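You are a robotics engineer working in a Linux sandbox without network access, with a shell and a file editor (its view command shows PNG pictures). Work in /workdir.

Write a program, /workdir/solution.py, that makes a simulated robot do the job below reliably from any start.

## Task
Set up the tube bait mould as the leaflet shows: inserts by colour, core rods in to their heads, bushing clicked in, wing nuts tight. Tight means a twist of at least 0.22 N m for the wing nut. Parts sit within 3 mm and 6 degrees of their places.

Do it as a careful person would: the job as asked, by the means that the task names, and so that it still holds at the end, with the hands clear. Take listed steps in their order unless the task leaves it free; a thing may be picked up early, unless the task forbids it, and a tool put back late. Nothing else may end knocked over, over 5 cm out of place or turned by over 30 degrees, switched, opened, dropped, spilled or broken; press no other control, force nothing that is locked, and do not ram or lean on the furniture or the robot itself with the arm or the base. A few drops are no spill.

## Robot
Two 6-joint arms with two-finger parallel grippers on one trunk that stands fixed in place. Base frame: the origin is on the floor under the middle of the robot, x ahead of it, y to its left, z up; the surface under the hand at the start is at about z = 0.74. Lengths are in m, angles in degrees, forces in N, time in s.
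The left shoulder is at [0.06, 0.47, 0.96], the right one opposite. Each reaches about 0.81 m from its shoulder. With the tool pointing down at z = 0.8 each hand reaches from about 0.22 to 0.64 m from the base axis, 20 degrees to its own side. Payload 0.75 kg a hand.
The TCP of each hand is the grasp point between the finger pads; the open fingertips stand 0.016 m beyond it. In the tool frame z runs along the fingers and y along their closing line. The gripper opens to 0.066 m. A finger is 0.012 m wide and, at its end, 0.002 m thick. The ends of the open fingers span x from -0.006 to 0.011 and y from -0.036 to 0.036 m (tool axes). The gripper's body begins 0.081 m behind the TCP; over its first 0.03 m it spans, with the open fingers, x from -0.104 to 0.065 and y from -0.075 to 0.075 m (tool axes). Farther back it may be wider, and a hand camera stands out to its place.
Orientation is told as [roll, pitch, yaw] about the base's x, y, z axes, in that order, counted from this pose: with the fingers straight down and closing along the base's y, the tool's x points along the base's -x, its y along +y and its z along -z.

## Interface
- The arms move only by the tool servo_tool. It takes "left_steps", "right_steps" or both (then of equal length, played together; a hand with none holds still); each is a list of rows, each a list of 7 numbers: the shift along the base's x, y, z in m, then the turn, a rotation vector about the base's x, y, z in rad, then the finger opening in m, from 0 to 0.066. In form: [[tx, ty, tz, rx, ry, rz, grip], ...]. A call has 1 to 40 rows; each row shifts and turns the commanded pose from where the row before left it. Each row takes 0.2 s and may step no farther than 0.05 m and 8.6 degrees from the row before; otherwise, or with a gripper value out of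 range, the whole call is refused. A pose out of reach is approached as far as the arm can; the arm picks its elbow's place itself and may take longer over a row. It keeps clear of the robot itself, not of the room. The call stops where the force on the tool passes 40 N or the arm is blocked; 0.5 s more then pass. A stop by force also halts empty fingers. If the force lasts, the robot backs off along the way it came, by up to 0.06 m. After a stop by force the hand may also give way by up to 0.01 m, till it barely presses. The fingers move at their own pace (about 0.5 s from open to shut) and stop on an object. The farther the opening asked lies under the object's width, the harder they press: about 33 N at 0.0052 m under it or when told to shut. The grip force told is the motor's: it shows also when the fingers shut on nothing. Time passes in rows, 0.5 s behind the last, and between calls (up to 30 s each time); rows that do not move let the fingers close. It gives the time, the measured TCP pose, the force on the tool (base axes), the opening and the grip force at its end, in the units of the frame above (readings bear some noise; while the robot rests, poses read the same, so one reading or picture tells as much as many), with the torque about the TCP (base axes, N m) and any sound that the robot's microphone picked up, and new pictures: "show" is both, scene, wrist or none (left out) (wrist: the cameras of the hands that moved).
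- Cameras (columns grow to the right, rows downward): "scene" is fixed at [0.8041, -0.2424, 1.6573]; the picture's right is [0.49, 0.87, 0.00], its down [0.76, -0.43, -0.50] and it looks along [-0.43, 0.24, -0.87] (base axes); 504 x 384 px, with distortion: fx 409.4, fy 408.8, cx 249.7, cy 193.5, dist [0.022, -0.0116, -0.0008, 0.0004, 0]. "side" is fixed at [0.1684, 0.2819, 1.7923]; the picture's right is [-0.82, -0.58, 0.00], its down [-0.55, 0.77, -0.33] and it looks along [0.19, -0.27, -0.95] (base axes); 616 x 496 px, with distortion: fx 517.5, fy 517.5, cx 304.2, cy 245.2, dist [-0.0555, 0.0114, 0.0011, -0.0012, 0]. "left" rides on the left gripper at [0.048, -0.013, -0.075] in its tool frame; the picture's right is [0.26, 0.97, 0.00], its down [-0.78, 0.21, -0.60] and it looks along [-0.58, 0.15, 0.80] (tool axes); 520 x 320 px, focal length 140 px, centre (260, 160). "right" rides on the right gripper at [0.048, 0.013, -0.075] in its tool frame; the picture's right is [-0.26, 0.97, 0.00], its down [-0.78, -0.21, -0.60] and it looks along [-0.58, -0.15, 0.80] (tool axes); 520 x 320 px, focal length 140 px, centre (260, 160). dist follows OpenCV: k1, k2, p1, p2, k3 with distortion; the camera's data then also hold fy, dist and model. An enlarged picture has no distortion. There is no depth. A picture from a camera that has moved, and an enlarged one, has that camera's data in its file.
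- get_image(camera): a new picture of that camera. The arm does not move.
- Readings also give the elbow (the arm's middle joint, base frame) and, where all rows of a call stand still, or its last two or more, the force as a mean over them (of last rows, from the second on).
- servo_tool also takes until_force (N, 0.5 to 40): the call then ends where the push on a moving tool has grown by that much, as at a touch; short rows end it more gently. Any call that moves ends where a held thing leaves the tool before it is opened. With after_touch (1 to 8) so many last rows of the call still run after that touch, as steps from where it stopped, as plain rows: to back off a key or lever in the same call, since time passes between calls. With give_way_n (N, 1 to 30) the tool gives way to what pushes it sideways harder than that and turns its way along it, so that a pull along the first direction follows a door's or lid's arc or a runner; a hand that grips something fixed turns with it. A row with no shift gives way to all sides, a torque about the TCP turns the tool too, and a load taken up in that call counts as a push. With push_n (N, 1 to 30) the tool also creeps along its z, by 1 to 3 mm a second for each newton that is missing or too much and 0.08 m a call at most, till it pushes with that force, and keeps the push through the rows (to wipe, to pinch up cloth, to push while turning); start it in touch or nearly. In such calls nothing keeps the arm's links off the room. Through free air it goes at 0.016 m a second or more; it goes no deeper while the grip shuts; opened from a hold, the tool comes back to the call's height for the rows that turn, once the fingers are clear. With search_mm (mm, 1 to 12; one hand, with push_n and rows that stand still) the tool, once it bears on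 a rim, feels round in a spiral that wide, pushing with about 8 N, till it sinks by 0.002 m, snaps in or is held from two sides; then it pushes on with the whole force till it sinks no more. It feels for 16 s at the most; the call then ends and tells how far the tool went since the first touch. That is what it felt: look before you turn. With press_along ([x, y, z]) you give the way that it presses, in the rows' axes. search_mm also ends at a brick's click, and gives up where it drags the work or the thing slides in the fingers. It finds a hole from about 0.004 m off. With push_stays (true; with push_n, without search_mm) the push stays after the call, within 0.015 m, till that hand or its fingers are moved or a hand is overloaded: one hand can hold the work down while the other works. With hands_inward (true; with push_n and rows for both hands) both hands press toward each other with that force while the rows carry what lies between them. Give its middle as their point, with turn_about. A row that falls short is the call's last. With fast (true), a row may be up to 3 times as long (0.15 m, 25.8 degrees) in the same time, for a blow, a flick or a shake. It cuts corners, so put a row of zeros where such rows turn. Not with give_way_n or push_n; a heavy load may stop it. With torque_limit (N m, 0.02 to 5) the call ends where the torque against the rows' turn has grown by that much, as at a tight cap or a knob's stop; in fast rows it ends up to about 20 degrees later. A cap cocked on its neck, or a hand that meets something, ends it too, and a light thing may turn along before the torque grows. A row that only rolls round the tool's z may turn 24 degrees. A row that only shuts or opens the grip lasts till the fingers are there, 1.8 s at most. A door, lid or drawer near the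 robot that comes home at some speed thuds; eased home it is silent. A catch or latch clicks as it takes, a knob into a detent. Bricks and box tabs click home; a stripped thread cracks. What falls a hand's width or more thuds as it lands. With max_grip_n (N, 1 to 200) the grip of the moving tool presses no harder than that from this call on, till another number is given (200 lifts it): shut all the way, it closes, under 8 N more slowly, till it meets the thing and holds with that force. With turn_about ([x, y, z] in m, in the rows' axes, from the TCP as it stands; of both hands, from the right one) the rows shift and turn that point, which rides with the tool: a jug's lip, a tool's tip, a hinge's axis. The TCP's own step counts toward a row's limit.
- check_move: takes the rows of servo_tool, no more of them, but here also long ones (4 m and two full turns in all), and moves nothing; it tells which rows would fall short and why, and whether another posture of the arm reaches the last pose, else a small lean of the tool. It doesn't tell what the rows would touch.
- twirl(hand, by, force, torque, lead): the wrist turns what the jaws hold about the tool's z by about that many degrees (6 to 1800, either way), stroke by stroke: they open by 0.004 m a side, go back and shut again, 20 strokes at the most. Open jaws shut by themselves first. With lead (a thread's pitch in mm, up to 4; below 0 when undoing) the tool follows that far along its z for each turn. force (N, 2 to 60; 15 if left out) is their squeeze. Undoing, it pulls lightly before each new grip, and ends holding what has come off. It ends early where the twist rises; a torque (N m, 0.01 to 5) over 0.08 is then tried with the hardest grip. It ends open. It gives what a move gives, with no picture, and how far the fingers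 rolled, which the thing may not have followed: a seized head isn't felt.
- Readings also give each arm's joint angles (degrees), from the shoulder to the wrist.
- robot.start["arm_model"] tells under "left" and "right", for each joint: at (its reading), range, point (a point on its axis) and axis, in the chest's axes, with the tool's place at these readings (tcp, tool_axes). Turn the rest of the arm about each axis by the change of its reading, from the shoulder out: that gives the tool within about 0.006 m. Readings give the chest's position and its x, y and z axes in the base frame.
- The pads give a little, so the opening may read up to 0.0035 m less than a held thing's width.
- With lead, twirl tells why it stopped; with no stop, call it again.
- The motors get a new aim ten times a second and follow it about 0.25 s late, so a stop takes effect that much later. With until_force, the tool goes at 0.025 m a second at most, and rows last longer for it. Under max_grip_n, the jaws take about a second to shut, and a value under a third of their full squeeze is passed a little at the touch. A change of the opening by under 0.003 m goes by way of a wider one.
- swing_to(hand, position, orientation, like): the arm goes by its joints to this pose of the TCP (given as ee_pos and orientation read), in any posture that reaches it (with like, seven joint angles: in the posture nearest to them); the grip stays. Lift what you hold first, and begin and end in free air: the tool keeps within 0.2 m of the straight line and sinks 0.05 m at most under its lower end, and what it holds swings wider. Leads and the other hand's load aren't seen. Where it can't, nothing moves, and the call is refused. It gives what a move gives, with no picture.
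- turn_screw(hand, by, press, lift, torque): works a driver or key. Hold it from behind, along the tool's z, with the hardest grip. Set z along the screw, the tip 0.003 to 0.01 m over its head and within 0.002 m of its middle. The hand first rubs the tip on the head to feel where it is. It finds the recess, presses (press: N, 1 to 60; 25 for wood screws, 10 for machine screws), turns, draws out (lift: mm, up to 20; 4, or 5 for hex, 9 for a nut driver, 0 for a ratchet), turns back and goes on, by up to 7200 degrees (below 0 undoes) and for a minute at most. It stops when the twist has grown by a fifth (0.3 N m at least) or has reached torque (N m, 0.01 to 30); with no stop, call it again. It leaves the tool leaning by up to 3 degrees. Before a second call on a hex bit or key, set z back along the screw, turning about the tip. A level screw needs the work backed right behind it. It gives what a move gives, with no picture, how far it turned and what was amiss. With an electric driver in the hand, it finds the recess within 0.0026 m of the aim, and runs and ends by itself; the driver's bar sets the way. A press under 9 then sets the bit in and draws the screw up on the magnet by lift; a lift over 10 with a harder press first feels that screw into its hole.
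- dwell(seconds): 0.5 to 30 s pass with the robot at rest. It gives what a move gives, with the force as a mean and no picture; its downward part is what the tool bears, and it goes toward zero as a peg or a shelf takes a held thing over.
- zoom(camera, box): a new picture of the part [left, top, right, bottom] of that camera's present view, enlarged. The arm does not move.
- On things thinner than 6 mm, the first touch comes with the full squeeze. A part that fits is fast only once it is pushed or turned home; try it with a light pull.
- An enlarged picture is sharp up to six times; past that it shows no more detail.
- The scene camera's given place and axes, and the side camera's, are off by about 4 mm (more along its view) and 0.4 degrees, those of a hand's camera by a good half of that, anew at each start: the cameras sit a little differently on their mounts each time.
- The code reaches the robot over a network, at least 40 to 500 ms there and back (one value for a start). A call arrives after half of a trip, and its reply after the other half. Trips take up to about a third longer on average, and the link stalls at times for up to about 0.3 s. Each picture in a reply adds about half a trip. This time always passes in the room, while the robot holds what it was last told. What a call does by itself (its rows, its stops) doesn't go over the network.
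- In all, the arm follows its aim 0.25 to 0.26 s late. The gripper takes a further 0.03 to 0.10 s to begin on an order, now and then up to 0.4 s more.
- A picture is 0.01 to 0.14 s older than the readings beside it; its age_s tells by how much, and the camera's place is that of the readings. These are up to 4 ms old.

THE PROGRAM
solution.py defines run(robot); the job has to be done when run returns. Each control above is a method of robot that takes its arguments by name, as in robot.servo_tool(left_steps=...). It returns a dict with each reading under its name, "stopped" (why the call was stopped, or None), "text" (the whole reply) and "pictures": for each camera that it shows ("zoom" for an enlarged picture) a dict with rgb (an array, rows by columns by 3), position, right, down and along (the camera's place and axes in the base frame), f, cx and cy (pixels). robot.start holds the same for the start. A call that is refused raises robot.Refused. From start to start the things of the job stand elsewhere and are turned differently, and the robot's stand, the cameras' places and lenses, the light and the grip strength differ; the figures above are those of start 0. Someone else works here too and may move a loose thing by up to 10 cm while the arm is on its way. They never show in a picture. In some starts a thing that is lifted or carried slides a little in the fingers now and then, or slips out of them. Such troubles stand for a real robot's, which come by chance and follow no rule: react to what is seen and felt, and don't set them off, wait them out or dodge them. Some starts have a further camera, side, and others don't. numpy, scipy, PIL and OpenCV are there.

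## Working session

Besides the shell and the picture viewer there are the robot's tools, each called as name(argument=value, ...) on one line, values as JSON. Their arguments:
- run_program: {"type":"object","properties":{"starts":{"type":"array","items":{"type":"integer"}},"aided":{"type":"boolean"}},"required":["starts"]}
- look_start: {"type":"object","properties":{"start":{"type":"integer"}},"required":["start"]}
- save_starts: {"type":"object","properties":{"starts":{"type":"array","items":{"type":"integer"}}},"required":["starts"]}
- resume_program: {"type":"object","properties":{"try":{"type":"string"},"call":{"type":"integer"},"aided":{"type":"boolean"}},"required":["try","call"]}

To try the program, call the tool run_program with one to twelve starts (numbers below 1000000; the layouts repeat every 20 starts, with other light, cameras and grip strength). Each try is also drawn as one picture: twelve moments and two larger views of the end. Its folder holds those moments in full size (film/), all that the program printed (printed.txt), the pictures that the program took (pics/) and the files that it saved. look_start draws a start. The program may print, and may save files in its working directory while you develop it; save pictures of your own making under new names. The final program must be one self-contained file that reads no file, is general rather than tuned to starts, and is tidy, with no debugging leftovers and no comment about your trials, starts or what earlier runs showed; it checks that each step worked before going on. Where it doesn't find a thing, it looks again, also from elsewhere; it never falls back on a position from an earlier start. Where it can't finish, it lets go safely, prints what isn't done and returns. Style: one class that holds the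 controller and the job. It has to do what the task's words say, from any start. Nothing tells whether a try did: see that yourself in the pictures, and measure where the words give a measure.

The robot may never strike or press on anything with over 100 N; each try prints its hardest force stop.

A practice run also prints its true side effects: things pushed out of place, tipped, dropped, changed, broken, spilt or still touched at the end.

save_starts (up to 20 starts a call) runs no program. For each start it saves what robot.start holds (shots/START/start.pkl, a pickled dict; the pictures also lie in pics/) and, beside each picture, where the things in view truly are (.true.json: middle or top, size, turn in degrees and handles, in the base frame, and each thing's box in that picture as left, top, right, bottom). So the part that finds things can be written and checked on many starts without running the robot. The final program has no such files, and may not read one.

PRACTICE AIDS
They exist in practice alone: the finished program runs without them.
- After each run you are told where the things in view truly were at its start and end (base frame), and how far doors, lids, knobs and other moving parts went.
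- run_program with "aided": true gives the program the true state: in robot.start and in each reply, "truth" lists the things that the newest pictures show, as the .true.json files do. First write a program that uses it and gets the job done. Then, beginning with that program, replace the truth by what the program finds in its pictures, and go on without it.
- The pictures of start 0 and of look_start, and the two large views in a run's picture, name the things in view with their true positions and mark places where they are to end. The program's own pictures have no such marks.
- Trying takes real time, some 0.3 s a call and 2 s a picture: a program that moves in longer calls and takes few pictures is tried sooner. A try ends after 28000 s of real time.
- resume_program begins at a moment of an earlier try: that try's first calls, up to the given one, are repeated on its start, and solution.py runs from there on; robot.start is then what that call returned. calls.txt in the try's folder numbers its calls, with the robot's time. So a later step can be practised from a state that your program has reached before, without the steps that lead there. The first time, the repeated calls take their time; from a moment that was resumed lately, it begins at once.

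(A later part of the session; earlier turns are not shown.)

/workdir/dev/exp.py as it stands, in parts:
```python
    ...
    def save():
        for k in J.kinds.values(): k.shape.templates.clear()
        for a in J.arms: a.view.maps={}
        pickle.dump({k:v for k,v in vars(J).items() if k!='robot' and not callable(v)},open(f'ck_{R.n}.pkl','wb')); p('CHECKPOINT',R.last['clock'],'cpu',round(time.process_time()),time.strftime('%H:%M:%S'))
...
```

View /workdir/v/last.png

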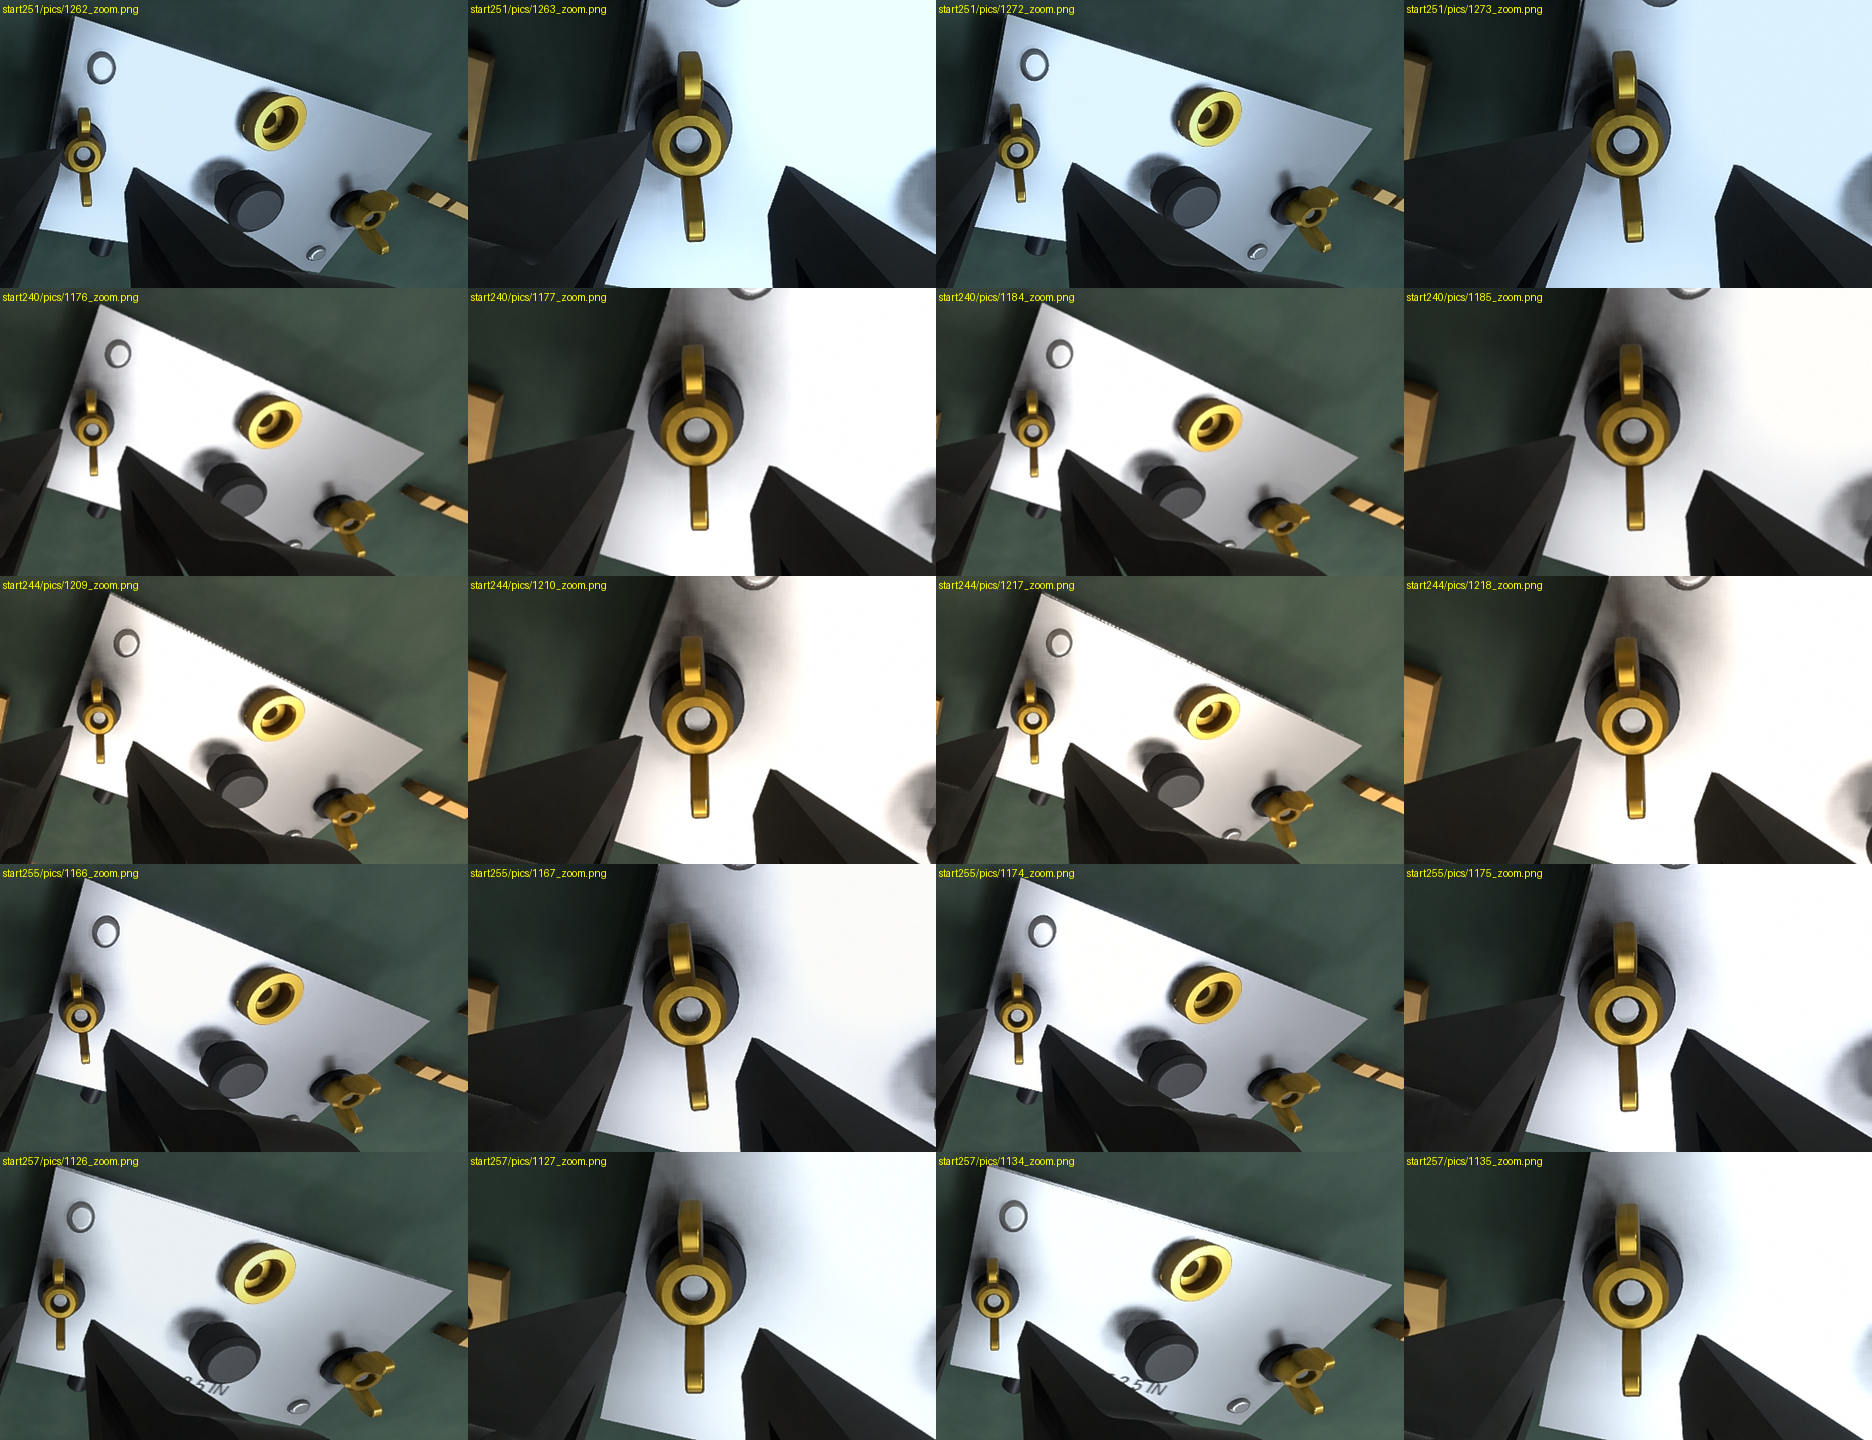

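```bash
cd /workdir; python3 - <<'E'
from PIL import Image,ImageDraw
import glob,os
W=Image.new('RGB',(4*480,3*300))
L=[(251,n) for n in ['00','05','06','07','08','09','10','11']]+[(242,n) for n in ['08','09','10','11']]
for k,(s,n) in enumerate(L):
    f=glob.glob(f'runs/043_start{s}/film/{n}_*.png')[0]
    i=Image.open(f).convert('RGB').crop((180,70,540,295)).resize((480,300),Image.LANCZOS)
    ImageDraw.Draw(i).text((3,3),f[9:],fill=(255,255,0)); W.paste(i,(k%4*480,k//4*300))
W.save('v/inc.png')
E
cmp solution.py runs/043_start257/solution.py && echo "final file = the one that was run"; grep -n -E "open\(|pickle|imwrite|imread|\.save\(|truth|np\.load" solution.py; grep -n -E "^(class|import|from) " solution.py; grep -n "print(" solution.py
```

```text
final file = the one that was run
6:from types import SimpleNamespace as Record
8:import cv2
9:import numpy as np
10:from numpy.lib.stride_tricks import sliding_window_view
11:from scipy.ndimage import maximum_filter1d
12:from scipy.spatial import ConvexHull
13:from scipy.spatial.transform import Rotation
815:class MouldSetter:
1769:                print(f"The wing nut is tight at {max(twists):.2f} N m.")
1869:                print(f"Trying again: {trouble}.")
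1912:                print(f"Giving up: {trouble}.")
1914:        print(f"Not done: {', '.join(missing)}." if missing else "The mould is set up.")
```

View /workdir/v/inc.png

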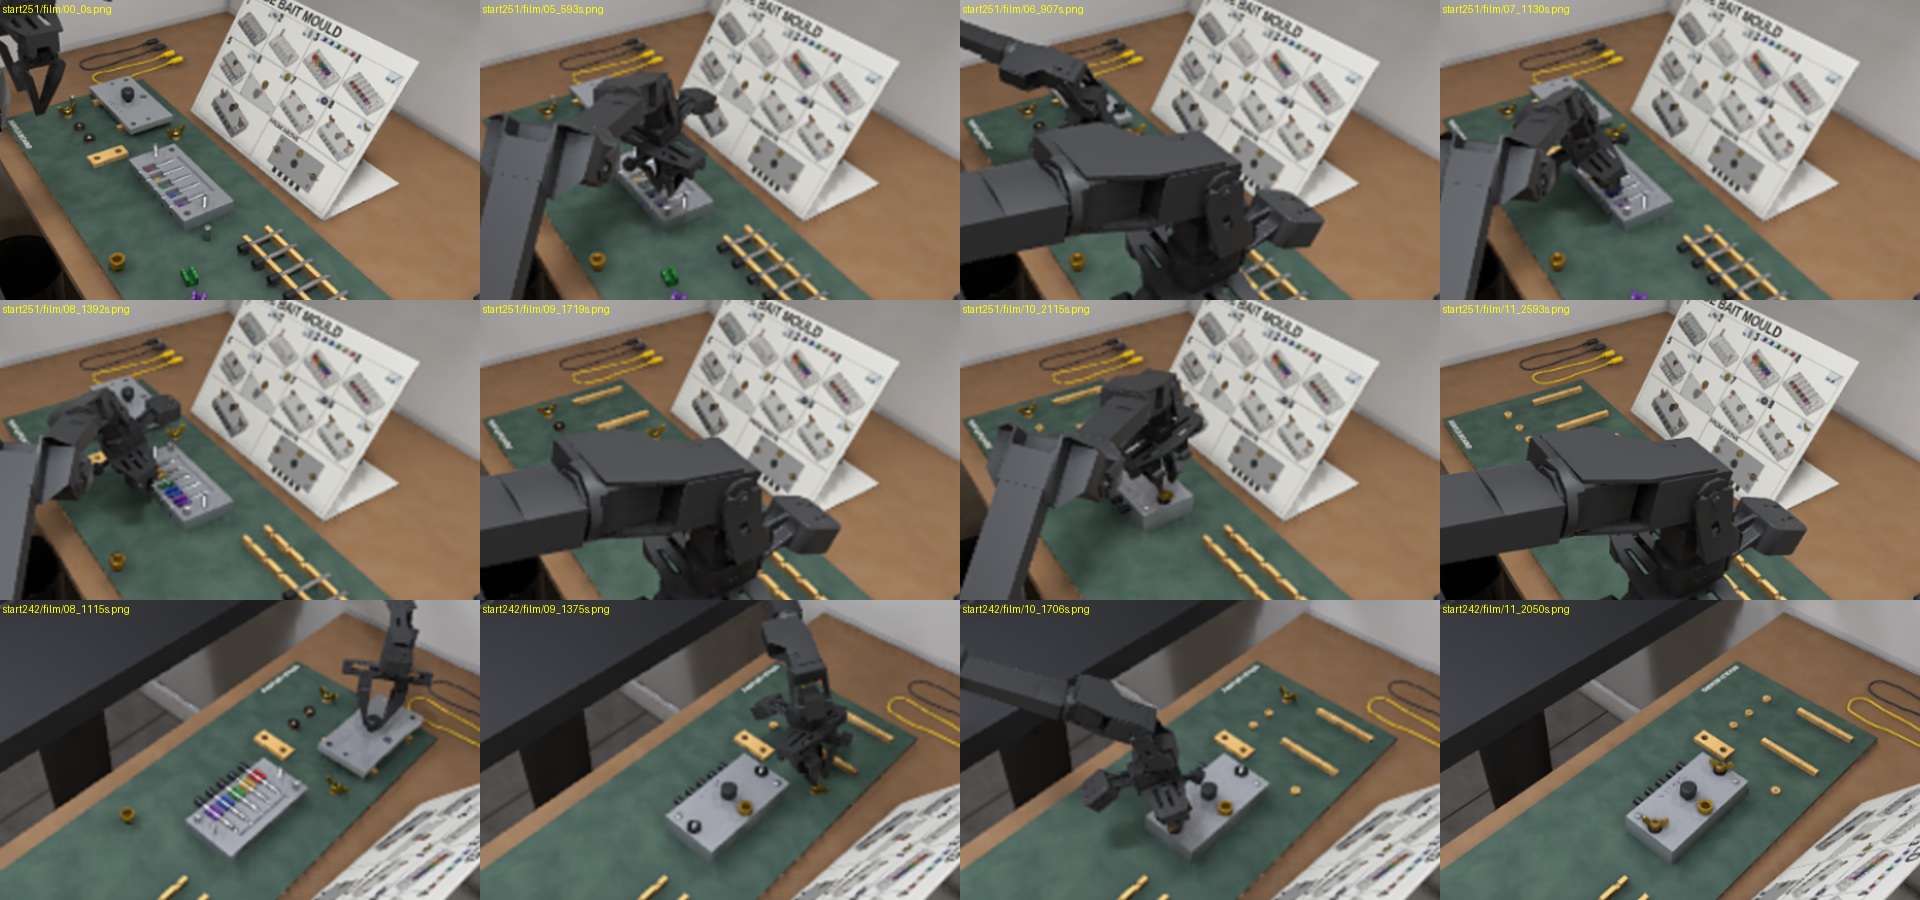

